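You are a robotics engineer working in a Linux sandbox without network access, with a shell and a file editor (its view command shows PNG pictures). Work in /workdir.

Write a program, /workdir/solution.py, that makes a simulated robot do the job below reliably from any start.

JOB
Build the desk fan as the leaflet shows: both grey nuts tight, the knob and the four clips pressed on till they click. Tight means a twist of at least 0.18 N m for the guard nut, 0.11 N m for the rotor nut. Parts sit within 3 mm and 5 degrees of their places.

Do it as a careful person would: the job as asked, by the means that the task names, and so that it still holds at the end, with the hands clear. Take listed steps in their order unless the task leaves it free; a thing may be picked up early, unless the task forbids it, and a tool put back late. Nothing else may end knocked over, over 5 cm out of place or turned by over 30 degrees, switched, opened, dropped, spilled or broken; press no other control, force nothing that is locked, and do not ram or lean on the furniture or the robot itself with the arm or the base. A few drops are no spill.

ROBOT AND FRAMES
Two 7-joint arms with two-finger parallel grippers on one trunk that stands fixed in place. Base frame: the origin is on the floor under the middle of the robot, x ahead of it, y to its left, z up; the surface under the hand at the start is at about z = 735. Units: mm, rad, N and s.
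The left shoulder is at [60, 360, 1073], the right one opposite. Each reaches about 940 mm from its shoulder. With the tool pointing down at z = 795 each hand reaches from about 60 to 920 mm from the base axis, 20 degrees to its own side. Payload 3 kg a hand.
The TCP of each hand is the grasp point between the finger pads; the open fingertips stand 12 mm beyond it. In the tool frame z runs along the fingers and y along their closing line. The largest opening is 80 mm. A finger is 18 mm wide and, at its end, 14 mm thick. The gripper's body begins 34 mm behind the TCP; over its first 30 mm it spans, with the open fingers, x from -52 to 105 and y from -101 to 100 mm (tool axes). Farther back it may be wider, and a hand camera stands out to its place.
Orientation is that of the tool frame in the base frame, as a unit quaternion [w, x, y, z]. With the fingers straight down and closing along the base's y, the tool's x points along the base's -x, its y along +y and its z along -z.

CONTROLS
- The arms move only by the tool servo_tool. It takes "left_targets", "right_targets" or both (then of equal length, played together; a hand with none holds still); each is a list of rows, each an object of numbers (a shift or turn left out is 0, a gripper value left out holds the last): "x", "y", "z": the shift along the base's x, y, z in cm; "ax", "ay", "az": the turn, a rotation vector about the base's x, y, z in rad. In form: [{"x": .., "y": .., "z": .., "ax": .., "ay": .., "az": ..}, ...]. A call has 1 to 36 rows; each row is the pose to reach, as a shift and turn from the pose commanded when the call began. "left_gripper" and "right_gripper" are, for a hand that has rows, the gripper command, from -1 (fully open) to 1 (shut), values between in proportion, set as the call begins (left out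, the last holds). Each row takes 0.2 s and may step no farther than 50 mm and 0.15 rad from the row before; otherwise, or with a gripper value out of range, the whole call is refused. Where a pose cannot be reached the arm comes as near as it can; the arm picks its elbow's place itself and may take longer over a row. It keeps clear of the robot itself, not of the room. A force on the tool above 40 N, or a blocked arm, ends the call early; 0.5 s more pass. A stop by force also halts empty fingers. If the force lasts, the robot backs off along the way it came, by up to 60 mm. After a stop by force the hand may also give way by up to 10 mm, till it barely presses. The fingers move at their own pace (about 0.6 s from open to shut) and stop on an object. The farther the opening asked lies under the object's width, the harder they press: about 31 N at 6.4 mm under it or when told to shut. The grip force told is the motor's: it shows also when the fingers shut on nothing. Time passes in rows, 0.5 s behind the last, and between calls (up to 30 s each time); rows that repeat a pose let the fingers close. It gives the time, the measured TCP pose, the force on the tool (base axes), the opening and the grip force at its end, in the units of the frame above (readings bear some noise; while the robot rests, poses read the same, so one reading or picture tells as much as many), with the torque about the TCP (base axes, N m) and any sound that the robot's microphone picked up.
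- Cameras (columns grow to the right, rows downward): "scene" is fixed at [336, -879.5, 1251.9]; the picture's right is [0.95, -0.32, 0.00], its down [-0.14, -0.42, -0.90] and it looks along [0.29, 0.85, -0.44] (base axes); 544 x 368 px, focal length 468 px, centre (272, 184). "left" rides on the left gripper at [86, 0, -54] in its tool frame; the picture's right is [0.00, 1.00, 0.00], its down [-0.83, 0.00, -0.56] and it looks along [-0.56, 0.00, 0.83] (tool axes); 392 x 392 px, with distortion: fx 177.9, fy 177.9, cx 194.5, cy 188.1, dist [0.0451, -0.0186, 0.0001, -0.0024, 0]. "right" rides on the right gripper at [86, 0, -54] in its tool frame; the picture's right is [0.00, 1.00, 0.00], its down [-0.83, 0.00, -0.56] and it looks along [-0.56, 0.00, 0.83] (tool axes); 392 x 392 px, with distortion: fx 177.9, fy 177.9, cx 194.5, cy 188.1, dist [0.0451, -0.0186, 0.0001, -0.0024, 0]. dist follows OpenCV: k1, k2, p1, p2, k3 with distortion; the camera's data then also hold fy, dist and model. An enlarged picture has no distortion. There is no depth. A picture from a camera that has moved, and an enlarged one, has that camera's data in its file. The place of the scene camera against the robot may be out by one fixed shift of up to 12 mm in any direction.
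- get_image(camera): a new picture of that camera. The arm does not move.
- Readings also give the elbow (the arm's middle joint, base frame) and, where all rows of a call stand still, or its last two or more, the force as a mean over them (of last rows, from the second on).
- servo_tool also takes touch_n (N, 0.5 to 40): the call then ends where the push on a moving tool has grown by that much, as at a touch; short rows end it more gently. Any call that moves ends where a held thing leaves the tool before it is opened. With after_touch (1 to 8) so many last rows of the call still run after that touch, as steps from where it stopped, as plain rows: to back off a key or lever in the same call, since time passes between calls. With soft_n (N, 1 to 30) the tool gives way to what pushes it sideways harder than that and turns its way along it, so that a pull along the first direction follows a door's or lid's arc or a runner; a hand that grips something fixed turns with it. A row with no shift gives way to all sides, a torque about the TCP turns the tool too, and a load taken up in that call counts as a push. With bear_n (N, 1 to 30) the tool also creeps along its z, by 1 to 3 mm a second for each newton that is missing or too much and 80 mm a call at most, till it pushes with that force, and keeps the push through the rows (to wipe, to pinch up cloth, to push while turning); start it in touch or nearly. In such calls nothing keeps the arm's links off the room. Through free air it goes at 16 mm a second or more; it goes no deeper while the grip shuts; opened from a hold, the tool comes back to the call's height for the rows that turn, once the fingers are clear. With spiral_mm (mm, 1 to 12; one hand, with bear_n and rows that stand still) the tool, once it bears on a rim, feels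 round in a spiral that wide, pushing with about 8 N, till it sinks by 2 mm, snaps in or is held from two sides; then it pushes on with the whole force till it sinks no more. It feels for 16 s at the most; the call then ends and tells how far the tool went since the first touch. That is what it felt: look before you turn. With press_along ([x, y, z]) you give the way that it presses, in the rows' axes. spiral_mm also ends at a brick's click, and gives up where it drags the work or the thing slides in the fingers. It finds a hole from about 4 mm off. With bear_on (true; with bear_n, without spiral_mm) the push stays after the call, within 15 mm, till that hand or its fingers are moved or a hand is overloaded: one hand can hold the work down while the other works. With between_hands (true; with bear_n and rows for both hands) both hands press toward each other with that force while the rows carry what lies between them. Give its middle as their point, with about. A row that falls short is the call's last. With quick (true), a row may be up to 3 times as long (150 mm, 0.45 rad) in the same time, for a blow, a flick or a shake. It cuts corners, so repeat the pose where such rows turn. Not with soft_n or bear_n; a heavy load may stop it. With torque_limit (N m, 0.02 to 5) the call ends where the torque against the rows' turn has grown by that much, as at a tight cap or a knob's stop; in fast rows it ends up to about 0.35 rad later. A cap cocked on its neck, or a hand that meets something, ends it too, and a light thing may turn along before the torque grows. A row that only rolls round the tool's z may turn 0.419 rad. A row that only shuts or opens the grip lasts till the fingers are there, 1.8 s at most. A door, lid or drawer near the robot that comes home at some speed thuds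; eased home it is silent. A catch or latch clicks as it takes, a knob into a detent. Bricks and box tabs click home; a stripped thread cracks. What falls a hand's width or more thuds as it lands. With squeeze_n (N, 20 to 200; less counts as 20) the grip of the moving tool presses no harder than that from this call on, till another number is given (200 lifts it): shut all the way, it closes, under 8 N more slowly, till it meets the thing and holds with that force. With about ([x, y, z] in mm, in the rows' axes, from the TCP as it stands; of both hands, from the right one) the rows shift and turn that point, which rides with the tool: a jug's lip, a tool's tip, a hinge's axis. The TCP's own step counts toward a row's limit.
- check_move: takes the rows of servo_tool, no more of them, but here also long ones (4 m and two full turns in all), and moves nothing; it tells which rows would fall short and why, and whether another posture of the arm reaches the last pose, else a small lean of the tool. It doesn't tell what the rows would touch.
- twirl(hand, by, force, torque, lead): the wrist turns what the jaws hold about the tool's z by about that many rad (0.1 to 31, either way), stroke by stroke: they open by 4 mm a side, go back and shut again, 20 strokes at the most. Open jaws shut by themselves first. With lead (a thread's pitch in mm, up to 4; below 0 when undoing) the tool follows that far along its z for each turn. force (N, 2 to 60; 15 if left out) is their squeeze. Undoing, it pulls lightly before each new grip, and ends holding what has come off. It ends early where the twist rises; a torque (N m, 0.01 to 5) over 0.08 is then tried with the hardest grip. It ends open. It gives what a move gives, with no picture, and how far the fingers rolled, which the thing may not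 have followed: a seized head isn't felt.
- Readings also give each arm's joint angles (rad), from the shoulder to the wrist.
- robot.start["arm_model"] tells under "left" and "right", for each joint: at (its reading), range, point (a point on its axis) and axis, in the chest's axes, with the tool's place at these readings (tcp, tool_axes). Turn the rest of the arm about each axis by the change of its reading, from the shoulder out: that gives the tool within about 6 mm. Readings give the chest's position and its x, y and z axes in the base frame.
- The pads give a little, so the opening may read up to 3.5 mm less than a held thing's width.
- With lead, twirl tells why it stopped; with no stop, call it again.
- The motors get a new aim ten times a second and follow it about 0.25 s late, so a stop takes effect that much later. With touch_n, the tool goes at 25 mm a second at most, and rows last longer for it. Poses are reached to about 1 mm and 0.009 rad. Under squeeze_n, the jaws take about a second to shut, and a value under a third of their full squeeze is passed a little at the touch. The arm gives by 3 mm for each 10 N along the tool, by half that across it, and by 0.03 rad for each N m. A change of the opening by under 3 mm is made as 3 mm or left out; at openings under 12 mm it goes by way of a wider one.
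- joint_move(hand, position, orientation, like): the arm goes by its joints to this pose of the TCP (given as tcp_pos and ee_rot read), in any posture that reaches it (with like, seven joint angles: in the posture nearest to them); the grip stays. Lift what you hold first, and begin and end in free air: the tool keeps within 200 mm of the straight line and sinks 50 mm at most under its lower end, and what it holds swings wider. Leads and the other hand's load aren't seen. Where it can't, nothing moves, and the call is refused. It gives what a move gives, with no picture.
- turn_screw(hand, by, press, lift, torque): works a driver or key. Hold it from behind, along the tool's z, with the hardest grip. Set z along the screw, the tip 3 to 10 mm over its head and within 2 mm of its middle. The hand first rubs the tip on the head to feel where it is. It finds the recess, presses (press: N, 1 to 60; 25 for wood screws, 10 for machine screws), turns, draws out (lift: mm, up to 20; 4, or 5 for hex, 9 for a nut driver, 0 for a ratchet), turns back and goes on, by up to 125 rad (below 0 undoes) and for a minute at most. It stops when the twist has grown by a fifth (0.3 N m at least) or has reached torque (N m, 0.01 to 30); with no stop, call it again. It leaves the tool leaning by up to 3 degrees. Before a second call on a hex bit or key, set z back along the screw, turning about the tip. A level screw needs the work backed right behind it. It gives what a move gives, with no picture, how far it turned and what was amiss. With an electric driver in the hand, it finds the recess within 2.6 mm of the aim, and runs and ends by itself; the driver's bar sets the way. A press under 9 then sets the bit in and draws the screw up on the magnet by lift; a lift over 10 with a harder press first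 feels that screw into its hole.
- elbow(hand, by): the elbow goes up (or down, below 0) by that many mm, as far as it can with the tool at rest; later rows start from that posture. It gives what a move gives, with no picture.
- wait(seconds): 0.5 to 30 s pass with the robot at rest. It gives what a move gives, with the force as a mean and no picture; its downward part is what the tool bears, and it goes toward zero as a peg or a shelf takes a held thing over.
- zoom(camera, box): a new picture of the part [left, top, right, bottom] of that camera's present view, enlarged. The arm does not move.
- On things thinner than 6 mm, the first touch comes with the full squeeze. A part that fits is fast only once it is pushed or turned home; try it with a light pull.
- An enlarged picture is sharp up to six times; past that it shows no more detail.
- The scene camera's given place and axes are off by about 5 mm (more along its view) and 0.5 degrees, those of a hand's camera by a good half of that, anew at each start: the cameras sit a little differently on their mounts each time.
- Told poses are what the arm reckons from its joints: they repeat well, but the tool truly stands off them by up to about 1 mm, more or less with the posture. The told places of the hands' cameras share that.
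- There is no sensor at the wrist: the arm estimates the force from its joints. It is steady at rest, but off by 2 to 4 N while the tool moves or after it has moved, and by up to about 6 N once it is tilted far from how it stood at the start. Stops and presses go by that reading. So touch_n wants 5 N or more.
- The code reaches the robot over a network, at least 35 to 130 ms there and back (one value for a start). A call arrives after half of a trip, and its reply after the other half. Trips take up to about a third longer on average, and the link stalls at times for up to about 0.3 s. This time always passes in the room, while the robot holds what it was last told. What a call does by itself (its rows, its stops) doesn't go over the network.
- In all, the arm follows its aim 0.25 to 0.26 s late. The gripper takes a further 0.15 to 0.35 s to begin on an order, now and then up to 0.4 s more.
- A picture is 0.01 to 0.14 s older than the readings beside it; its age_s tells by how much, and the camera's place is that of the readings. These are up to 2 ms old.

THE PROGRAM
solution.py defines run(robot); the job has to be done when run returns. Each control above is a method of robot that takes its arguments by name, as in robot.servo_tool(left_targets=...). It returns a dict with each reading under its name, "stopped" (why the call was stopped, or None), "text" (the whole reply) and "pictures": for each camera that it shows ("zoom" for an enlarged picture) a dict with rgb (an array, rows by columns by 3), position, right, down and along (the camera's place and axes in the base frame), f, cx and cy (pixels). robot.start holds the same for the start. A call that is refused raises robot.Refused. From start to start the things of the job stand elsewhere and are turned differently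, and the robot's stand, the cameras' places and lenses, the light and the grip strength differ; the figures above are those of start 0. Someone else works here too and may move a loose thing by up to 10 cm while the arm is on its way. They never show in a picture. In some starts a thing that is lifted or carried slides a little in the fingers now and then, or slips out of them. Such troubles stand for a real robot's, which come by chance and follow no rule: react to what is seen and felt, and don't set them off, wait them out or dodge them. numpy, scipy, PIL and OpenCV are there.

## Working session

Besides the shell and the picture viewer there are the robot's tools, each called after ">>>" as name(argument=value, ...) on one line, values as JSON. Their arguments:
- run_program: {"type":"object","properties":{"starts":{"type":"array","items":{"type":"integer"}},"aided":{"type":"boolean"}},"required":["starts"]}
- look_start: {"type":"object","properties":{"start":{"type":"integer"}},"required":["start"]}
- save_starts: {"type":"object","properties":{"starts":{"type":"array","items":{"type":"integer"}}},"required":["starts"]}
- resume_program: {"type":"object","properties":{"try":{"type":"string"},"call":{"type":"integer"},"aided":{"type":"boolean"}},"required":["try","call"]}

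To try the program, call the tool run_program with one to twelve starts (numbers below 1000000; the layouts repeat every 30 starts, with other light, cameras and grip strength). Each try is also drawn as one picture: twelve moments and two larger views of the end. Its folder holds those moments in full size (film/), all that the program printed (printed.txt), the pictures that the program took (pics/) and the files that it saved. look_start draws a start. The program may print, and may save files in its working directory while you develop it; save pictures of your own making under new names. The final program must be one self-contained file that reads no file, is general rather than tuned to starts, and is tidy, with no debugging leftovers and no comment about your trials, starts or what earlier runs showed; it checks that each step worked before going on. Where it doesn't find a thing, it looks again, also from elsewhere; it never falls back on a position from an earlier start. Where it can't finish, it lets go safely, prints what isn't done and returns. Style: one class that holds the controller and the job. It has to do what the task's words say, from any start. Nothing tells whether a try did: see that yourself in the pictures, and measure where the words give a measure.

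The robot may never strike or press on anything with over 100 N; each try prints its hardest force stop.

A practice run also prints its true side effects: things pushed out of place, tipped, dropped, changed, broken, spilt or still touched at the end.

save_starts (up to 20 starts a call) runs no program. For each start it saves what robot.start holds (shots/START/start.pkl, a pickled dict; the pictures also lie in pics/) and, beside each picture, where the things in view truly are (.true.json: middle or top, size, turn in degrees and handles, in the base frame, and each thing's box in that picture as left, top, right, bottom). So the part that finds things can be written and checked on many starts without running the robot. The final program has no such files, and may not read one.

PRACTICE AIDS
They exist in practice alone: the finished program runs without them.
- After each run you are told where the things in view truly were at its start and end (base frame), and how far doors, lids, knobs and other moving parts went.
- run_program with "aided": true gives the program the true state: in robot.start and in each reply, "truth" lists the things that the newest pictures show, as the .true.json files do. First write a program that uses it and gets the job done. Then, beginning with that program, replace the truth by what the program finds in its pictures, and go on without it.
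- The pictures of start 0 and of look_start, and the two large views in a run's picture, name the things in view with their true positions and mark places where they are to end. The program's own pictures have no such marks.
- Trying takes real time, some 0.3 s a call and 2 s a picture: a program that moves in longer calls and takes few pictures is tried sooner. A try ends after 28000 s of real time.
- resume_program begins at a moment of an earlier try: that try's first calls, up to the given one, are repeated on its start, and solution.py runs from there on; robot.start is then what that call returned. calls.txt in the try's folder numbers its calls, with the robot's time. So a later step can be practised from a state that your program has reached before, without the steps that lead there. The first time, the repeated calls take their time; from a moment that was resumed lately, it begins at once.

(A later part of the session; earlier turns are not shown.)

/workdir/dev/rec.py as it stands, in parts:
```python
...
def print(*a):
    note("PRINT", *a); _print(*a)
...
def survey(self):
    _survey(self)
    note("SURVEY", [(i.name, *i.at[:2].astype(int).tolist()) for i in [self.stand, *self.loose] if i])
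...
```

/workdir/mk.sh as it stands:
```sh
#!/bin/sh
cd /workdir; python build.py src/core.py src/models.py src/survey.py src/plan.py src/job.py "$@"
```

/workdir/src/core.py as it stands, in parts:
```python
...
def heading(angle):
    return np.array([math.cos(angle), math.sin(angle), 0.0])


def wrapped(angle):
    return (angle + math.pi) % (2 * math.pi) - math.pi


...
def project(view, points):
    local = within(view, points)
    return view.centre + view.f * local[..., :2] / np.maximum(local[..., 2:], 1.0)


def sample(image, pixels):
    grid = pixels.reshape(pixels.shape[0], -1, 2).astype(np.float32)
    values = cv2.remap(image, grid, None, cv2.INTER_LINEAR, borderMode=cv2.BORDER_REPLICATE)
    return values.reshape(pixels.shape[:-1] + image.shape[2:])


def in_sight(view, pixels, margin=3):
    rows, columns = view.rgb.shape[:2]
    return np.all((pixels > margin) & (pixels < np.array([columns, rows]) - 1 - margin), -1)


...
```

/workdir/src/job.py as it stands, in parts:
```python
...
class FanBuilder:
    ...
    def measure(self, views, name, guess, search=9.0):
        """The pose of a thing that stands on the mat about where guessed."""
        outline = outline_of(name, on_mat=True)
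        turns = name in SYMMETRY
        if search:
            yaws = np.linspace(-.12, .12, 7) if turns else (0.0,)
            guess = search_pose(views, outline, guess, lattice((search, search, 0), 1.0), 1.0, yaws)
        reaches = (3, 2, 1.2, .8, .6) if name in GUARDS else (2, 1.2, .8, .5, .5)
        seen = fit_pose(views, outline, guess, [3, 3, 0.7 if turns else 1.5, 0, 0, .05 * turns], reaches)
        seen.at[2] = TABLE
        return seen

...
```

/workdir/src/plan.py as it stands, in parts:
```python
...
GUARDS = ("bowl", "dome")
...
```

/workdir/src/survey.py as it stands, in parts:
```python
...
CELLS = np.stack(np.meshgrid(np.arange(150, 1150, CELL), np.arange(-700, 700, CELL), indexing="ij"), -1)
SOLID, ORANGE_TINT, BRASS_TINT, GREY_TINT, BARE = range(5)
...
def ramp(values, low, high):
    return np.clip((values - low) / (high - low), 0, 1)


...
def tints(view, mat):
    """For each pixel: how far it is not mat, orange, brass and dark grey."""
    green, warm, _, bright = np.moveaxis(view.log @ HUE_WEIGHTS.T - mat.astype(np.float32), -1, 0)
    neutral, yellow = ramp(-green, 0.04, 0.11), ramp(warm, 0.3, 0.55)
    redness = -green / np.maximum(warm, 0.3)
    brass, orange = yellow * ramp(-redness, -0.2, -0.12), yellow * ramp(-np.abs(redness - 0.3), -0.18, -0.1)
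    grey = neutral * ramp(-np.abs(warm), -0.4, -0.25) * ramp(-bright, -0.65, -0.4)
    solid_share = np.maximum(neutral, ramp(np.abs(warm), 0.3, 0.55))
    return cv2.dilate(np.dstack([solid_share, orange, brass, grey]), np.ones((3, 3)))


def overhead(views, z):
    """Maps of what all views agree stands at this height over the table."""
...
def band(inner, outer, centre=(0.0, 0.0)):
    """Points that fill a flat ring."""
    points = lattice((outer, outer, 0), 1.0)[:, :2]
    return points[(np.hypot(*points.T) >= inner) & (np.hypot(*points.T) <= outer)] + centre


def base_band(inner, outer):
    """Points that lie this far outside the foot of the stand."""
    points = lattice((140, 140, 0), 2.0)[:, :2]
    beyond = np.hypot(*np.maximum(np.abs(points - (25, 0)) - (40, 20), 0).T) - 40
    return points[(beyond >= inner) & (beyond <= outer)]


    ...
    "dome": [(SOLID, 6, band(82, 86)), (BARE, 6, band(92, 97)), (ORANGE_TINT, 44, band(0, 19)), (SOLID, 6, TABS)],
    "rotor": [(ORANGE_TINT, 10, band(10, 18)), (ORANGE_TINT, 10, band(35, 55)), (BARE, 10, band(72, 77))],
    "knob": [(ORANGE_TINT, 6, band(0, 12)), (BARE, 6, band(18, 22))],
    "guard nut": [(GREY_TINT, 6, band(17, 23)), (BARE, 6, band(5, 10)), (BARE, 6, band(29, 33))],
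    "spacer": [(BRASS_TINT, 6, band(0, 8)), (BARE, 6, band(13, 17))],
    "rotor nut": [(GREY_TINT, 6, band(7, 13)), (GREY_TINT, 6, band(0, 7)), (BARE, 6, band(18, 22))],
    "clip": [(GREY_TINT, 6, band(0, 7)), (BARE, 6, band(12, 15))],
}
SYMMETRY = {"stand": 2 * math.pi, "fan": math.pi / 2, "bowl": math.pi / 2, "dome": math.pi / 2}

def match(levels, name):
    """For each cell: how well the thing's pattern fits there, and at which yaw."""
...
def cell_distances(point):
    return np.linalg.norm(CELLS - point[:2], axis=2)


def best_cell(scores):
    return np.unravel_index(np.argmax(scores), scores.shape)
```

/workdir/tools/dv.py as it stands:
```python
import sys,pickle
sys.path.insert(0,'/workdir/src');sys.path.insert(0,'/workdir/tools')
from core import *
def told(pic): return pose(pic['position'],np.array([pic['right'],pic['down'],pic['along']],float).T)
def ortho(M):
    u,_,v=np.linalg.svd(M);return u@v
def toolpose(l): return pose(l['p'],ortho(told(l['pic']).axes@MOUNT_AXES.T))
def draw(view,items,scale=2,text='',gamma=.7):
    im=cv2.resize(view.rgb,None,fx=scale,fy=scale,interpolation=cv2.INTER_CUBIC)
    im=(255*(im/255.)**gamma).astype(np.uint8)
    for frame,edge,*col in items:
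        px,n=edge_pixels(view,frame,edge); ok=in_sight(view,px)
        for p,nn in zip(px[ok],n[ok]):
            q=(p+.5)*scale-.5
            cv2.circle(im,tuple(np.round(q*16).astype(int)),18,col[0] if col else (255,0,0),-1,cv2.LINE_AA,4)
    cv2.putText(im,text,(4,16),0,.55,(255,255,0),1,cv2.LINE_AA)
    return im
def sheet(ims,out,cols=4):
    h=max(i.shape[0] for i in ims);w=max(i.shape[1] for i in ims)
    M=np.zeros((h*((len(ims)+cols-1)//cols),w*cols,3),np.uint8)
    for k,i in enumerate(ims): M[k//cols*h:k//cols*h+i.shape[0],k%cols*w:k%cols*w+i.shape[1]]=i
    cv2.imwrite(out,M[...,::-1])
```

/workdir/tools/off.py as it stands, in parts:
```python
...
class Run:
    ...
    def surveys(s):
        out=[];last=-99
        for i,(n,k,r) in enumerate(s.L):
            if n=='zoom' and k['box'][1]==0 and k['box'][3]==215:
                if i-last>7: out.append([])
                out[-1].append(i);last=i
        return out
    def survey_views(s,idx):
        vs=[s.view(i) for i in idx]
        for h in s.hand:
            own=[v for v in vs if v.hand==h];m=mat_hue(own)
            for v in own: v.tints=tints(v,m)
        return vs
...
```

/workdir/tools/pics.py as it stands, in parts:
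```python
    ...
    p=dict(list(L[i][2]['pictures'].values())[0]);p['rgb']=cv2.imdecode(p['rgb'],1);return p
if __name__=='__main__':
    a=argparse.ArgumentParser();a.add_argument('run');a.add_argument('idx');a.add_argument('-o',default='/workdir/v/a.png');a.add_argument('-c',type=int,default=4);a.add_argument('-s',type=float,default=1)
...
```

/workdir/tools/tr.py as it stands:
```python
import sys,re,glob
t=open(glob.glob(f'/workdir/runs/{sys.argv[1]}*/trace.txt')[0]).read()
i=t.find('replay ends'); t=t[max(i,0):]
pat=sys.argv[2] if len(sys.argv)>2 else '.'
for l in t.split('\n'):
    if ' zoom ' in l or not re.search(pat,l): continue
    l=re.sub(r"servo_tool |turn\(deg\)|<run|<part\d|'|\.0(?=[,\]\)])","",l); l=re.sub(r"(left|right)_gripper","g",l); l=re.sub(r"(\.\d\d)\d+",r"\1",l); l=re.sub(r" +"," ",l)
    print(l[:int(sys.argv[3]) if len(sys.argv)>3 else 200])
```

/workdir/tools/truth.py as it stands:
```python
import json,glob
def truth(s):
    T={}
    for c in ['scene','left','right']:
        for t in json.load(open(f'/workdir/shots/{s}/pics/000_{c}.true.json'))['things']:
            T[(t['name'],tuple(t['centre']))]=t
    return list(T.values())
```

View /workdir/v/a.png

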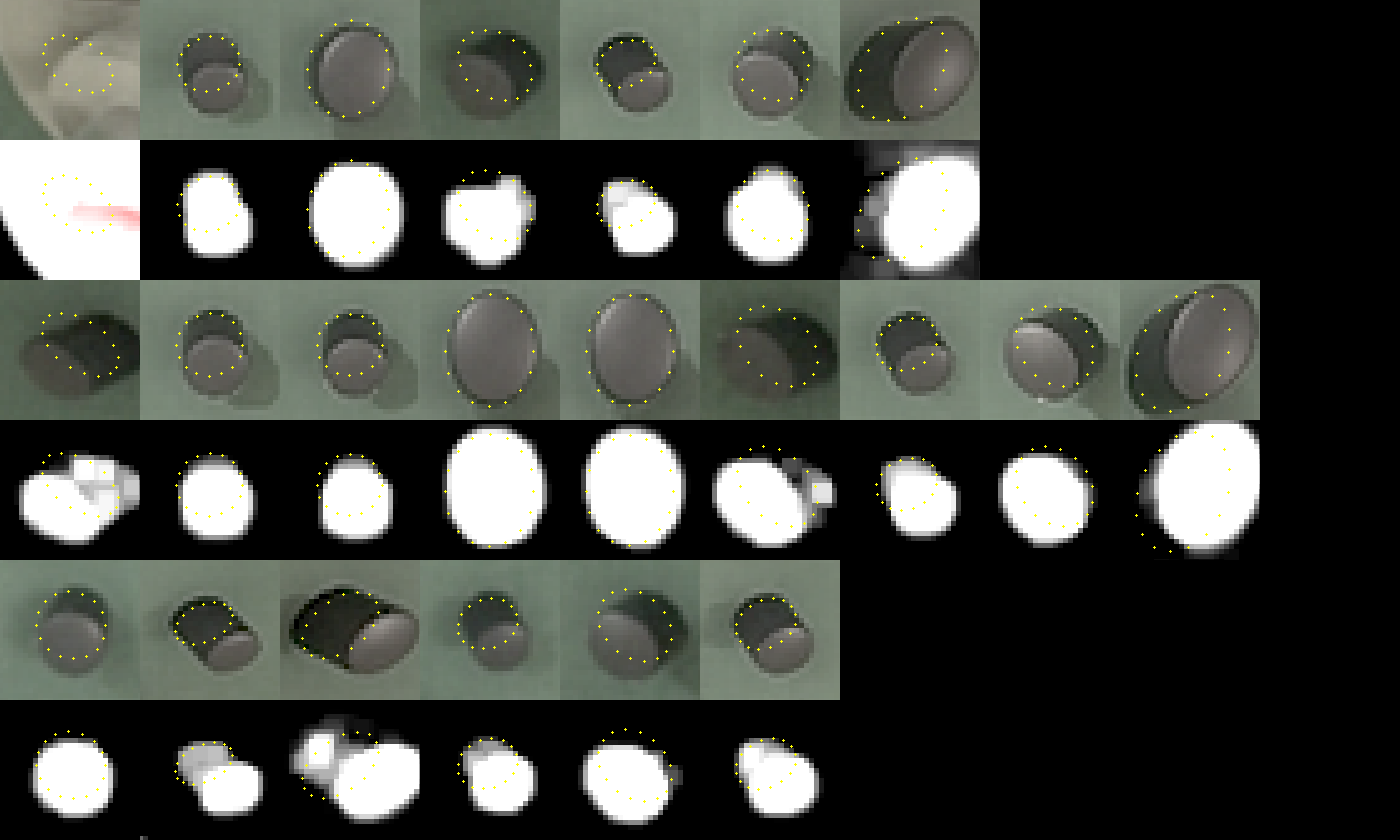

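```bash
cd /workdir && cat dev/sv0.py; cat > dev/sv3.py <<'EOF'
exec(open('/workdir/tools/off.py').read())
r=Run('031');S=r.surveys()
vs=r.survey_views(S[0])
rows=[]
for c in ([710,-412,750],[757,-580,740],[550,-399,745],[762,27,742],[806,60,750],[778,-291,745]):
    c=np.array(c,float);a=[];b=[]
    for v in vs:
        p=project(v,c[None])[0]
        if not in_sight(v,p[None],30)[0]: continue
        M=np.array([[2,0,70-2*p[0]],[0,2,70-2*p[1]]],float)
        im=cv2.warpAffine((255*(v.rgb/255.)**.6).astype(np.uint8),M,(140,140),flags=cv2.INTER_NEAREST)
        ti=cv2.warpAffine((255*v.tints[...,[0,3,2]]).astype(np.uint8),M,(140,140),flags=cv2.INTER_NEAREST)
        a+=[im,ti]
    rows+=[np.hstack((a+[a[0]*0]*10)[:10])]
cv2.imwrite('/workdir/v/a.png',np.vstack(rows)[...,::-1])
EOF
python dev/sv3.py; ls runs
```

```text
import sys,pickle,time,functools
sys.path.insert(0,'/workdir/tools')
exec(''.join(open('/workdir/src/'+f).read() for f in('core.py','models.py','survey.py')))
from truth import truth
from dv import told
N={'stand':'fan stand','bowl':'bowl guard','dome':'domed guard','rotor':'fan rotor','knob':'speed knob','guard nut':'guard nut','spacer':'shaft spacer','rotor nut':'rotor nut','clip':'guard clip'}
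ims=[]
for s in (0,1,2,3,6,9,10,14,16,21,25,27):
    L=[l for l in pickle.load(open(f'/workdir/runs/006_start{s}/log.pkl','rb')) if l['tag']=='sv2' and l['box'][1]==0]
    t0=time.time();views=[]
    for h in('left','right'):
        vs=[make_view(l['pic'],told(l['pic'])) for l in L if l['hand']==h];m=mat_hue(vs)
        for v in vs: v.tints=tints(v,m)
        views+=vs
    lv=functools.lru_cache(None)(lambda z:overhead(views,z))
    T=truth(s);out=f'{s}: ';marks=[]
    for n in N:
        sc,yw=match(lv,n);tr=[]
        for t in T:
            if t['name']==N[n]:
                c=np.array(t['centre'][:2])
                if n=='stand': c=c-25*heading(math.radians(t['yaw']-90))[:2]
                d=np.linalg.norm(CELLS-c,axis=2);i=np.unravel_index(np.argmax(sc*(d<15)),d.shape);tr.append('%.2f'%(sc[i]));sc[d<(110 if n in('stand','bowl','dome','rotor') else 28)]=0
        out+=f"{n[:7]} {' '.join(tr)}/{sc.max():.2f} "
        if n in('clip','rotor nut','guard nut','spacer','knob') and sc.max()>.4: out+=str(CELLS[best_cell(sc)].astype(int)).replace(' ',',')+' '
    print(out.replace('0.','.'),'%.1fs'%(time.time()-t0))
    o=lv(6);im=(255*np.dstack([o[...,BRASS_TINT]+o[...,ORANGE_TINT],.4*mat_cells(o)+o[...,BRASS_TINT]+.3*o[...,ORANGE_TINT],o[...,GREY_TINT]+.3*o[...,SOLID]]).clip(0,1)).astype(np.uint8)
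    e=far_edge(views);im[np.clip(((e-150)/CELL).astype(int),0,399),np.arange(len(e))]=255
    ims.append(im[::-1,::-1,::-1][15:,40:])
cv2.imwrite('/workdir/v/a.png',np.vstack([np.hstack(ims[i:i+3]) for i in range(0,12,3)]))
003_start0
004_start0
005_start0
006_start0
006_start1
006_start10
006_start14
006_start16
006_start2
006_start21
006_start25
006_start27
006_start3
006_start6
006_start9
007_start0
008_start0
009_start0
010_start0
011_start0
012_start0
013_start0
014_start0
015_start0
016_start0
017_start0
018_start0
019_start0
020_start0
021_start0
022_start0
023_start0
024_start0
025_start0
026_start0
027_start0
028_start0
029_start0
030_start4
031_start12
```

View /workdir/v/a.png

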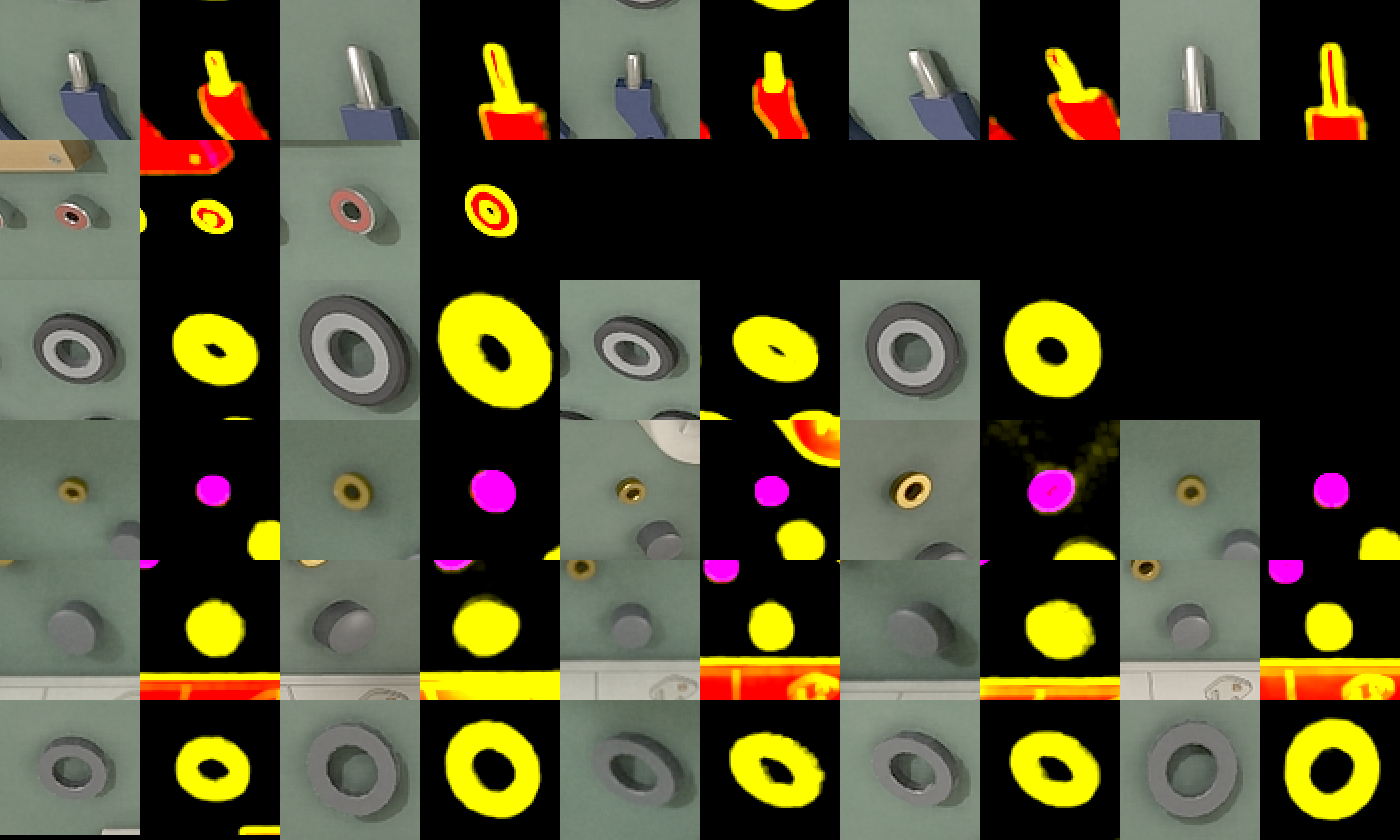

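```bash
cd /workdir && python tools/tr.py 031 "STEP|PRINT|fit[0-9]+ (measure|height)" 150 | sed 's/moved.*support/s/' | awk '{printf "%s\n",$0}' | cut -c1-110 | head -120
```

```text
==== STEP prepare t 0.0
==== STEP site_stand t 67.0
 fit002 measure<find stand at [630.14 -15.52 735.13] s 0.64
 fit003 measure<find stand at [629.8 -15.22 735.19] s 0.58
 fit004 measure<find stand at [630.11 -15.48 735.42] s 0.61
 fit005 measure<measure_fan stand at [417.63 -2.96 735.13] s 0.63
==== STEP fit knob t 95.4
 fit006 measure<find knob at [740.67 110.89 734.12] s 0.99
 fit007 measure<find knob at [741.14 110.56 734.37] s 0.99
 fit008 measure<find knob at [741.01 110.95 734.61] s 0.92
 fit011 measure_post<put_on knob at [417.68 -3.24 735. ] s 0.97
 fit013 height_on_fan<height_on_fan knob at [341.56 12.37 755.9 ] s 0.91
 fit014 height_on_fan<height_on_fan knob at [341.52 12.44 754.24] s 0.91
==== STEP fit bowl t 135.3
 fit015 measure<find bowl at [532.25 194.06 735.2 ] s 0.97
 fit016 measure<find bowl at [532.53 193.94 735.07] s 0.92
 fit017 measure<find bowl at [532.42 194. 735.09] s 0.95
 fit019 measure_fan<measure_post at [418.21 -3.04 735.65] s 0.57
 fit023 height_on_fan<height_on_fan bowl at [418.35 -3.03 860.23] s 0.67
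==== STEP fit guard nut t 165.5
 fit024 measure<find guard nut at [ 777.42 -290.61 734.04] s 0.95
 fit025 measure<find guard nut at [ 777.01 -290.53 734.46] s 0.74
 fit026 measure<find guard nut at [ 777.41 -290.6 734.73] s 0.83
 fit029 measure_fan<measure_post at [417.19 -2.53 734.93] s 1.00
 fit031 height_on_fan<height_on_fan guard nut at [416.84 -2.88 870.66] s 0.87
 fit032 height_on_fan<height_on_fan guard nut at [417.29 -2.5 863.37] s 0.80
==== STEP check_pegs t 320.6
 fit033 measure_fan<measure_pegs at [417.52 -3.5 734.92] s 0.88
 fit034 measure_pegs<check_pegs at [417.72 -2.76 859.3 ] s 0.89
==== STEP fit spacer t 325.8
 fit035 measure<find spacer at [761.42 26.83 734.66] s 0.90
 fit036 measure<find spacer at [760.99 26.26 734.27] s 0.80
 fit037 measure<find spacer at [761.51 26.82 735.14] s 0.84
 fit040 measure_fan<measure_post at [414.72 -9.48 735.01] s 0.55
PRINT Setback at 409 s: the spacer doesnt go on.
 fit042 measure<find spacer at [634.39 169.07 734.13] s 0.94
 fit043 measure<find spacer at [633.98 168.55 734.11] s 0.84
 fit044 measure<find spacer at [634.48 169.12 734.79] s 0.84
 fit047 measure_fan<measure_post at [415.22 -9.97 735.01] s 0.60
PRINT Setback at 527 s: the spacer doesnt go on.
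 fit049 measure<find spacer at [589.86 169.48 734.58] s 0.95
 fit050 measure<find spacer at [590.65 169.67 734.23] s 0.75
 fit051 measure<find spacer at [589.86 169.48 734.59] s 0.84
 fit054 measure_fan<measure_post at [414.96 -12.32 735. ] s 0.61
PRINT Setback at 642 s: the spacer doesnt go on.
 fit056 measure<find spacer at [640.52 162.77 733.35] s 0.98
 fit057 measure<find spacer at [641.56 162.97 733.56] s 0.82
 fit058 measure<find spacer at [640.35 162.83 734.68] s 0.91
 fit061 measure_fan<measure_post at [415.11 -10.21 735.02] s 0.60
PRINT Setback at 756 s: the spacer doesnt go on.
 fit063 measure<find spacer at [596.65 170.96 734.49] s 0.91
 fit064 measure<find spacer at [596.53 170.24 733.86] s 0.81
 fit065 measure<find spacer at [596.7 170.94 734.54] s 0.85
PRINT Setback at 844 s: the spacer slipped out of the fingers.
 fit068 measure<find spacer at [550.64 107.66 733.72] s 0.83
 fit069 measure<find spacer at [550.36 107.25 734.06] s 0.87
 fit070 measure<find spacer at [550.9 108.07 734.78] s 0.85
 fit073 measure_fan<measure_post at [416.96 -3.05 734.84] s 0.88
 fit075 height_on_fan<height_on_fan spacer at [417.02 -3.19 875.98] s 0.72
==== STEP fit rotor t 900.7
 fit076 measure<find rotor at [811.99 288.3 735.05] s 0.96
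 fit077 measure<find rotor at [812.27 288.3 735.49] s 0.88
 fit078 measure<find rotor at [812.05 288.25 735.25] s 0.93
 fit081 measure_fan<measure_post at [416.79 -2.81 735.15] s 0.88
 fit083 height_on_fan<height_on_fan rotor at [416.64 -2.99 885.1 ] s 0.88
==== STEP fit rotor nut t 930.0
 fit084 measure<find rotor nut at [807.12 60.02 733.93] s 0.72
 fit085 measure<find rotor nut at [806.61 59.64 734.42] s 0.76
 fit086 measure<find rotor nut at [807. 59.78 734.15] s 0.79
 fit089 measure_fan<measure_post at [417.25 -3.68 735.09] s 0.91
 fit091 height_on_fan<height_on_fan rotor nut at [417.19 -3.9 913.07] s 0.93
 fit092 height_on_fan<height_on_fan rotor nut at [417.36 -3.83 909.73] s 0.48
PRINT Setback at 1075 s: the rotor nut isnt down on its seat.
 fit093 measure<find rotor nut at [ 760.91 -632.76 735.16] s 0.16
PRINT Setback at 1140 s: the rotor nut isnt where it was.
PRINT Setback at 1207 s: a pose was out of reach.
PRINT Setback at 1273 s: a pose was out of reach.
PRINT Setback at 1338 s: a pose was out of reach.
 fit094 measure<find rotor nut at [ 748.31 -570.75 735.09] s 0.21
PRINT Setback at 1405 s: the rotor nut isnt where it was.
 fit095 measure<find rotor nut at [ 644.58 -493.31 735.2 ] s 0.18
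PRINT Setback at 1473 s: the rotor nut isnt where it was.
 fit096 measure<find rotor nut at [ 508.46 -613.98 735.03] s 0.09
PRINT Setback at 1540 s: the rotor nut isnt where it was.
PRINT Not done: rotor nut, finding the pegs, dome, clip 1, clip 2, clip 3, clip 4.
```

```bash
cd /workdir; python tools/tr.py 031 "^c[0-9]+ t=(1[6-9][0-9]|2[0-9][0-9]|3[0-2][0-9])\." 170 | grep -n "twirl\|tighten" | sed -n '1,5p;20,50p'
```

```text
19:c157 t=200.0 r n=4 {g: -0.57} travel<tighten<fit | [416.8, -2.2, 933.4] F [-1.3, -0.2, 0.2] M [0.09, -0.11, -0.12] w 62.6 0.0 | 
20:c158 t=201.8 r n=6 {g: -0.57} roll<regrip_nut<tighten | [416.9, -2, 933.5] F [-1.7, -0.3, 0] M [-0.11, -0.29, -0.05] w 62.6 0.1 | 
21:c159 t=204.5 r n=8 {touch_n: 12} regrip_nut<tighten<fit | [416.9, -3.3, 885.5] F [-1.8, -0.4, 0.5] M [-0.01, -0.26, 0.01] w 62.6 0.1 | 
22:c160 t=209.1 r n=18 {g: 1.0} roll<tighten<fit | [418.1, -4.7, 884.6] F [1.7, -1.8, -1.4] M [-0.08, -0.2, 0.02] w 47.9 35.6 | 
23:c161 t=213.5 r n=15 {g: -0.57} roll<regrip_nut<tighten | [417.2, -2.9, 885] F [-1.4, -1, 0.6] M [0.08, -0.12, -0.05] w 62.9 0.1 | 
38:c176 t=262.3 r n=15 {g: -0.57} roll<regrip_nut<tighten | [418.3, -2.8, 885.4] F [-0.8, -0.2, -0.7] M [0.09, -0.12, -0.04] w 62.6 0.2 | 
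39:c177 t=264.1 r n=2 {touch_n: 12} regrip_nut<tighten<fit | [416.6, -2.5, 884] F [-1.1, 0.1, -0.4] M [0.07, -0.14, -0.07] w 62.6 0.0 | 
40:c178 t=268.7 r n=18 {g: 1.0} roll<tighten<fit | [417.8, -3.9, 883.3] F [1.1, -1.3, -0.1] M [-0.19, -0.28, -0.18] w 47.6 36.2 | 
41:c179 t=272.2 r n=11 {g: -0.57} roll<regrip_nut<tighten | [416.2, -2, 883] F [-1, -0.3, -0.4] M [0.06, -0.07, 0.08] w 62.6 0.1 | 
42:c180 t=273.3 r n=2 {touch_n: 12} regrip_nut<tighten<fit | [417.7, -2.9, 886] F [-2.4, 0.8, -1] M [-0.05, -0.28, -0.06] w 62.6 0.2 | 
43:c181 t=305.3 twirl r n=0 {by: 12, force: 20, torque: 0.08, lead: 0.2} tighten<fit<<module> | [417.2, -3.1, 884.7] F [-1.5, -1, -0.1] M [-0.03, -0.05, -0.07] w 73.8 0.1 | 
44:c182 t=306.9 r n=4 {g: -0.57} roll<regrip_nut<tighten | [417.2, -3.1, 884.7] F [-1.4, -1.2, -0.2] M [0, -0.04, -0.08] w 62.9 0.1 | 
45:c183 t=307.9 r n=2 {touch_n: 12} regrip_nut<tighten<fit | [417.3, -3.1, 886] F [-1.1, 0, -0.2] M [-0.13, 0.03, -0.14] w 62.9 0.1 | 
46:c184 t=309.9 r n=5 {g: 1.0} tighten<fit<<module> | [417.3, -3.3, 885.8] F [-0.3, 0.6, -1.1] M [-0.08, -0.21, -0.19] w 48.3 35.9 | 
47:c185 t=311.2 r n=4 {bear_n: 8} roll<tighten<fit | [417.2, -2.9, 885.5] F [-2.7, -2.2, 7] M [-0.07, 0.05, 0.32] w 48.3 35.3 | 
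48:c186 t=312.6 r n=4 {bear_n: 8} roll<tighten<fit | [417.3, -2.2, 884.6] F [-1.8, 1.4, 8.1] M [-0.17, -0.21, 0.33] w 47.3 32.7 | 
49:c187 t=314.0 r n=4 {bear_n: 8} roll<tighten<fit | [417.4, -2.1, 884.2] F [-1.9, -0.9, 9.6] M [0.03, -0.21, 0.53] w 47.3 32.0 | 
50:c188 t=315.4 r n=4 {bear_n: 8} roll<tighten<fit | [417.4, -2.4, 883.2] F [-3.2, -2.7, 9] M [0.06, -0.04, 0.24] w 47.6 33.2 | 
51:c189 t=316.8 r n=4 {bear_n: 8} roll<tighten<fit | [417.5, -2.1, 882.8] F [-2.2, 1.2, 8.4] M [0.32, 0.47, 0.42] w 47.6 32.8 | 
52:c190 t=319.4 r n=4 {g: -0.57} tighten<fit<<module> | [417.6, -2.2, 882.8] F [-1.5, 0.7, -0.8] M [-0.03, -0.15, 0.03] w 62.6 0.1 | 
53:c191 t=320.6 r n=3 lift<tighten<fit | [417.5, -3.2, 925.1] F [-1.3, -0.5, -0.3] M [0.13, -0.07, -0.06] w 62.6 0.1 | 
```

```bash
cd /workdir && python - <<'EOF'
import re
def sub(path, old, new, count=1):
    s=open(path).read()
    assert s.count(old)>=1, (path, old)
    if count==1: assert s.count(old)==1, (path, old, s.count(old))
    open(path,'w').write(s.replace(old,new))
# survey
sub('src/survey.py','''    solid_share = np.maximum(neutral, ramp(np.abs(warm), 0.3, 0.55))
    return cv2.dilate(np.dstack([solid_share, orange, brass, grey]), np.ones((3, 3)))''',
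'''    solid_share = np.maximum(neutral, ramp(np.abs(warm), 0.3, 0.55))
    return np.dstack([cv2.dilate(solid_share, np.ones((3, 3))), orange, brass, grey])''')
sub('src/survey.py','''    "rotor": [(ORANGE_TINT, 10, band(10, 18)), (ORANGE_TINT, 10, band(35, 55)), (BARE, 10, band(72, 77))],
    "knob": [(ORANGE_TINT, 6, band(0, 12)), (BARE, 6, band(18, 22))],
    "guard nut": [(GREY_TINT, 6, band(17, 23)), (BARE, 6, band(5, 10)), (BARE, 6, band(29, 33))],
    "spacer": [(BRASS_TINT, 6, band(0, 8)), (BARE, 6, band(13, 17))],
    "rotor nut": [(GREY_TINT, 6, band(7, 13)), (GREY_TINT, 6, band(0, 7)), (BARE, 6, band(18, 22))],
    "clip": [(GREY_TINT, 6, band(0, 7)), (BARE, 6, band(12, 15))],''',
'''    "rotor": [(ORANGE_TINT, 16, band(12, 18)), (ORANGE_TINT, 10, band(35, 55)), (BARE, 10, band(70, 76))],
    "knob": [(ORANGE_TINT, 16, band(0, 11)), (BARE, 16, band(18, 22))],
    "guard nut": [(GREY_TINT, 10, band(16, 23)), (BARE, 10, band(7, 11)), (BARE, 10, band(29, 33))],
    "spacer": [(BRASS_TINT, 6, band(0, 8)), (BARE, 6, band(13, 17))],
    "rotor nut": [(GREY_TINT, 16, band(8, 12)), (GREY_TINT, 16, band(0, 8)), (BARE, 16, band(18, 22))],
    "clip": [(GREY_TINT, 16, band(0, 6)), (BARE, 16, band(11, 14)), (BARE, 10, band(14, 22))],''')
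EOF
cat > dev/sv1.py <<'EOF'
exec(open('/workdir/tools/off.py').read())
def report(vs,T,names=N):
    lv=functools.lru_cache(None)(lambda z:overhead(vs,z));out=''
    for tn,n in names.items():
        sc,yw=match(lv,n);tr=[]
        for t in T:
            if t['name']==tn:
                c=np.array(t['centre'][:2])
                if n=='stand': c=c-25*heading(math.radians(t['yaw']-90))[:2]
                d=np.linalg.norm(CELLS-c,axis=2);i=np.unravel_index(np.argmax(sc*(d<15)),d.shape);tr.append('%.2f(%.0f)'%(sc[i],d[i]));sc[d<(110 if n in('stand','bowl','dome','rotor') else 28)]=0
        out+=f"{n[:7]} {' '.join(tr)}/{sc.max():.2f} "
        if n in('clip','rotor nut','guard nut','spacer','knob') and sc.max()>.4: out+=str(CELLS[best_cell(sc)].astype(int)).replace(' ',',')+' '
    return out.replace('0.','.'),lv
if __name__=='__main__':
  for run in sys.argv[1:]:
    r=Run(run);S=r.surveys()
    for idx in (S[0][:12],S[0]) if len(S[0])>12 else (S[0],):
        print(r.layout,len(idx),report(r.survey_views(idx),truth(r.layout))[0])
EOF
python dev/sv1.py 031; python dev/sv0.py
```

```text
12 12 stand 1.00(1)/.48 bowl .86(1)/.16 dome .84(2)/.27 rotor .46(13)/.43 knob .91(2)/.31 guard n .77(1)/.26 spacer .98(1)/.05 rotor n .99(1)/.41 [,630,-460] clip .98(2) .95(1) .98(2) .99(2)/.53 [517,107] 
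12 28 stand 1.00(3)/.60 bowl .87(1)/.14 dome .84(2)/.34 rotor .48(8)/.48 knob .98(2)/.34 guard n .92(1)/.30 spacer 1.00(1)/.12 rotor n .99(3)/.43 [740,112] clip .99(2) .96(3) .98(2) .99(2)/.63 [552,290] 
0: stand .97/.45 bowl .66/.09 dome .86/.18 rotor .53/.03 knob 1.00/.43 [775,,85] guard n .79/.17 spacer .96/.06 rotor n .98/.30 clip .92 .87 .98 .95/.35  4.1s
1: stand 1.00/.50 bowl .85/.13 dome .82/.19 rotor .47/.28 knob .90/.31 guard n .83/.23 spacer .93/.04 rotor n 1.00/.35 clip .72 .95 .99 .86/.40  4.0s
2: stand 1.00/.44 bowl .40/.13 dome .80/.19 rotor .50/.03 knob .68/.33 guard n .79/.17 spacer 1.00/.08 rotor n .99/.38 clip .94 .95 .96 .68/.43 [742,,30]  4.0s
3: stand .99/.44 bowl .63/.11 dome .76/.22 rotor .48/.46 knob .57/.30 guard n .93/.23 spacer .97/.01 rotor n .94/.44 [,630,-412] clip .87 .97 .92 .96/.45 [,705,-360]  4.0s
6: stand .99/.39 bowl .35/.14 dome .48/.21 rotor .41/.28 knob .99/.32 guard n .91/.19 spacer .93/.04 rotor n .64/.35 clip .72 .99 .70 .96/.53 [735,-37]  3.9s
9: stand .99/.52 bowl .18/.13 dome .74/.27 rotor .39/.47 knob .94/.37 guard n .86/.25 spacer .97/.05 rotor n 1.00/.44 [,512,-502] clip .95 .98 .98 .94/.89 [717,185]  3.9s
10: stand 1.00/.54 bowl -.00/.11 dome .86/.19 rotor .48/.03 knob .52/.38 guard n .90/.20 spacer .94/.11 rotor n .99/.34 clip .97 .99 .96 .98/.36  3.9s
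14: stand 1.00/.50 bowl .62/.10 dome .83/.13 rotor .33/.08 knob .64/.28 guard n .76/.17 spacer .93/.08 rotor n .98/.38 clip .88 .95 .97 .91/.56 [710,,50]  4.0s
16: stand .99/.50 bowl .64/.15 dome .63/.26 rotor .44/.46 knob .81/.31 guard n .77/.23 spacer .82/.02 rotor n .95/.39 clip .80 .95 .91 .98/.44 [,700,-392]  4.0s
21: stand 1.00/.38 bowl .00/.13 dome .84/.19 rotor .49/.03 knob .98/.37 guard n .84/.20 spacer .98/.11 rotor n .99/.48 [477,107] clip .97 .97 .99 .99/.41 [427,,-5]  3.9s
25: stand .99/.41 bowl .84/.11 dome .71/.15 rotor .13/.22 knob .96/.29 guard n .62/.19 spacer .98/.08 rotor n 1.00/.38 clip .98 .99 .80 .92/.29  3.9s
27: stand .98/.48 bowl .77/.13 dome .85/.19 rotor .43/.29 knob .97/.30 guard n .74/.20 spacer .83/.03 rotor n .82/.35 clip .75 .99 .95 .95/.43 [,712,-410]  3.9s
```

```bash
cd /workdir && cat > dev/sv4.py <<'EOF'
exec(open('/workdir/tools/off.py').read())
r=Run('031');S=r.surveys()
vs=r.survey_views(S[0][:12])
i,j=best_cell(-cell_distances(np.array([812,288])))
ims=[]
for z in (6,10,16,22):
    o=overhead(vs,z)[i-40:i+41,j-40:j+41]
    ims.append(cv2.resize((255*np.dstack([o[...,BARE]*.4,o[...,ORANGE_TINT]*.6,o[...,ORANGE_TINT]])).astype(np.uint8),None,fx=4,fy=4,interpolation=cv2.INTER_NEAREST))
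P=np.dstack([*np.meshgrid(np.arange(-81,81,.5)+812,np.arange(-81,81,.5)+288.3,indexing='ij'),np.full((324,324),745.)])
row=[]
for v in vs:
    p=project(v,P)
    if in_sight(v,p).mean()>.9: row.append(sample(v.rgb,p)[...,::-1])
row=(row+[row[0]*0]*4)[:4]
cv2.imwrite('/workdir/v/a.png',np.vstack([np.hstack(ims),np.hstack(row)]))
EOF
python dev/sv4.py
```

```text
(no output)
```

View /workdir/v/a.png

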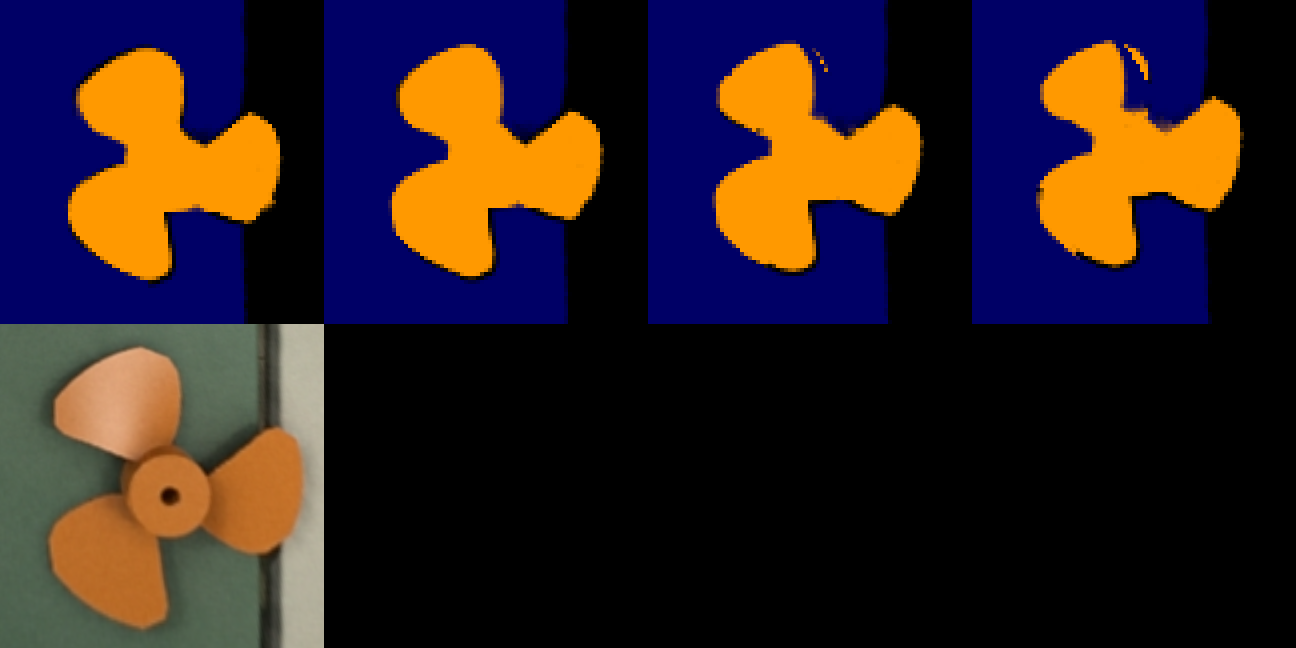

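```bash
cd /workdir && cat > tools/sub.py <<'EOF'
def sub(path, old, new, count=1):
    path='/workdir/src/'+path+'.py' if '/' not in path else path
    s=open(path).read()
    assert s.count(old)>=1, (path, old)
    if count==1: assert s.count(old)==1, (path, old, s.count(old))
    open(path,'w').write(s.replace(old,new))
def between(path, start, end, new):
    path='/workdir/src/'+path+'.py' if '/' not in path else path
    s=open(path).read()
    assert s.count(start)==1,(start,s.count(start))
    i=s.index(start);j=s.index(end,i+1) if end else len(s)
    open(path,'w').write(s[:i]+new+s[j:])
EOF
python - <<'EOF'
exec(open('/workdir/tools/sub.py').read())
sub('survey','''def base_band(''','''def blade_band(middle, half_angle):
    """Points that fill three sectors of the rotor's disc."""
    points = band(30, 62)
    return points[np.abs(wrapped(3 * (np.arctan2(points[:, 1], points[:, 0]) - middle))) < 3 * half_angle]


def base_band(''')
sub('survey','''[(ORANGE_TINT, 16, band(12, 18)), (ORANGE_TINT, 10, band(35, 55)), (BARE, 10, band(70, 76))],''',
'''[(ORANGE_TINT, 10, band(0, 19)), (ORANGE_TINT, 10, blade_band(0, 0.48)), (BARE, 10, blade_band(math.pi / 3, 0.4)),
              (BARE, 10, band(69, 74))],''')
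sub('survey','''"dome": math.pi / 2}''','''"dome": math.pi / 2, "rotor": 2 * math.pi / 3}''')
sub('job','turns = name in SYMMETRY','turns = name in ("stand", *GUARDS)')
EOF
python dev/sv1.py 031; python dev/sv0.py | grep -o "rotor [.0-9/]* "
```

```text
12 12 stand 1.00(1)/.48 bowl .86(1)/.16 dome .84(2)/.27 rotor .50(11)/.18 knob .91(2)/.31 guard n .77(1)/.26 spacer .98(1)/.05 rotor n .99(1)/.41 [,630,-460] clip .98(2) .95(1) .98(2) .99(2)/.53 [517,107] 
12 28 stand 1.00(3)/.60 bowl .87(1)/.14 dome .84(2)/.34 rotor .60(8)/.22 knob .98(2)/.34 guard n .92(1)/.30 spacer 1.00(1)/.12 rotor n .99(3)/.43 [740,112] clip .99(2) .96(3) .98(2) .99(2)/.63 [552,290] 
rotor .76/.01 
rotor .53/.17 
rotor .60/.02 
rotor .52/.19 
rotor .48/.17 
rotor .44/.20 
rotor .64/.01 
rotor .26/.05 
rotor .44/.20 
rotor .68/.02 
rotor .12/.10 
rotor .45/.15 
```

```bash
cd /workdir && cat tools/fits.py; python tools/fits.py 031 19 29 33 40 73 81 89 92 -c 4 -s .8
```

```text
import sys,argparse,cv2,numpy as np,glob
a=argparse.ArgumentParser();a.add_argument('run');a.add_argument('idx');a.add_argument('-o',default='/workdir/v/b.png');a.add_argument('-c',type=int,default=4);a.add_argument('-s',type=float,default=1)
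a=a.parse_args();d=glob.glob(f'/workdir/runs/{a.run}*')[0];ims=[]
for i in eval('np.r_[%s]'%a.idx):
    im=cv2.imread(f'{d}/fit{i:03d}.jpg')
    if im is None: continue
    ims+=[cv2.resize(im[:,k:k+392],None,fx=a.s,fy=a.s,interpolation=cv2.INTER_AREA if a.s<1 else cv2.INTER_CUBIC) for k in range(0,im.shape[1],392)]
h=max(i.shape[0] for i in ims);w=max(i.shape[1] for i in ims);c=min(a.c,len(ims))
M=np.zeros((h*((len(ims)+c-1)//c),w*c,3),np.uint8)
for k,i in enumerate(ims): M[k//c*h:k//c*h+i.shape[0],k%c*w:k%c*w+i.shape[1]]=i
cv2.imwrite(a.o,M)usage: fits.py [-h] [-o O] [-c C] [-s S] run idx
fits.py: error: unrecognized arguments: 29 33 40 73 81 89 92
```

```bash
cd /workdir && python - <<'EOF'
exec(open('/workdir/tools/sub.py').read())
sub('survey','''(BARE, 10, blade_band(math.pi / 3, 0.4)),
              (BARE, 10, band(69, 74))],''','''(BARE, 10, blade_band(math.pi / 3, 0.4))],''')
sub('survey','points = band(30, 62)','points = band(25, 64)')
EOF
python dev/sv1.py 031 | grep -o "rotor [.0-9/()]* "; python dev/sv0.py | grep -o "rotor [.0-9/]* " | tr '\n' ' '; python tools/fits.py 031 19,29,33,40,73,81,89,92 -c 5 -s .7
```

```text
rotor .80(4)/.35 
rotor .87(4)/.38 
rotor .90/.02  rotor .80/.32  rotor .83/.06  rotor .78/.33  rotor .78/.31  rotor .72/.37  rotor .87/.02  rotor .47/.17  rotor .73/.36  rotor .88/.03  rotor .25/.27  rotor .76/.32  
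```

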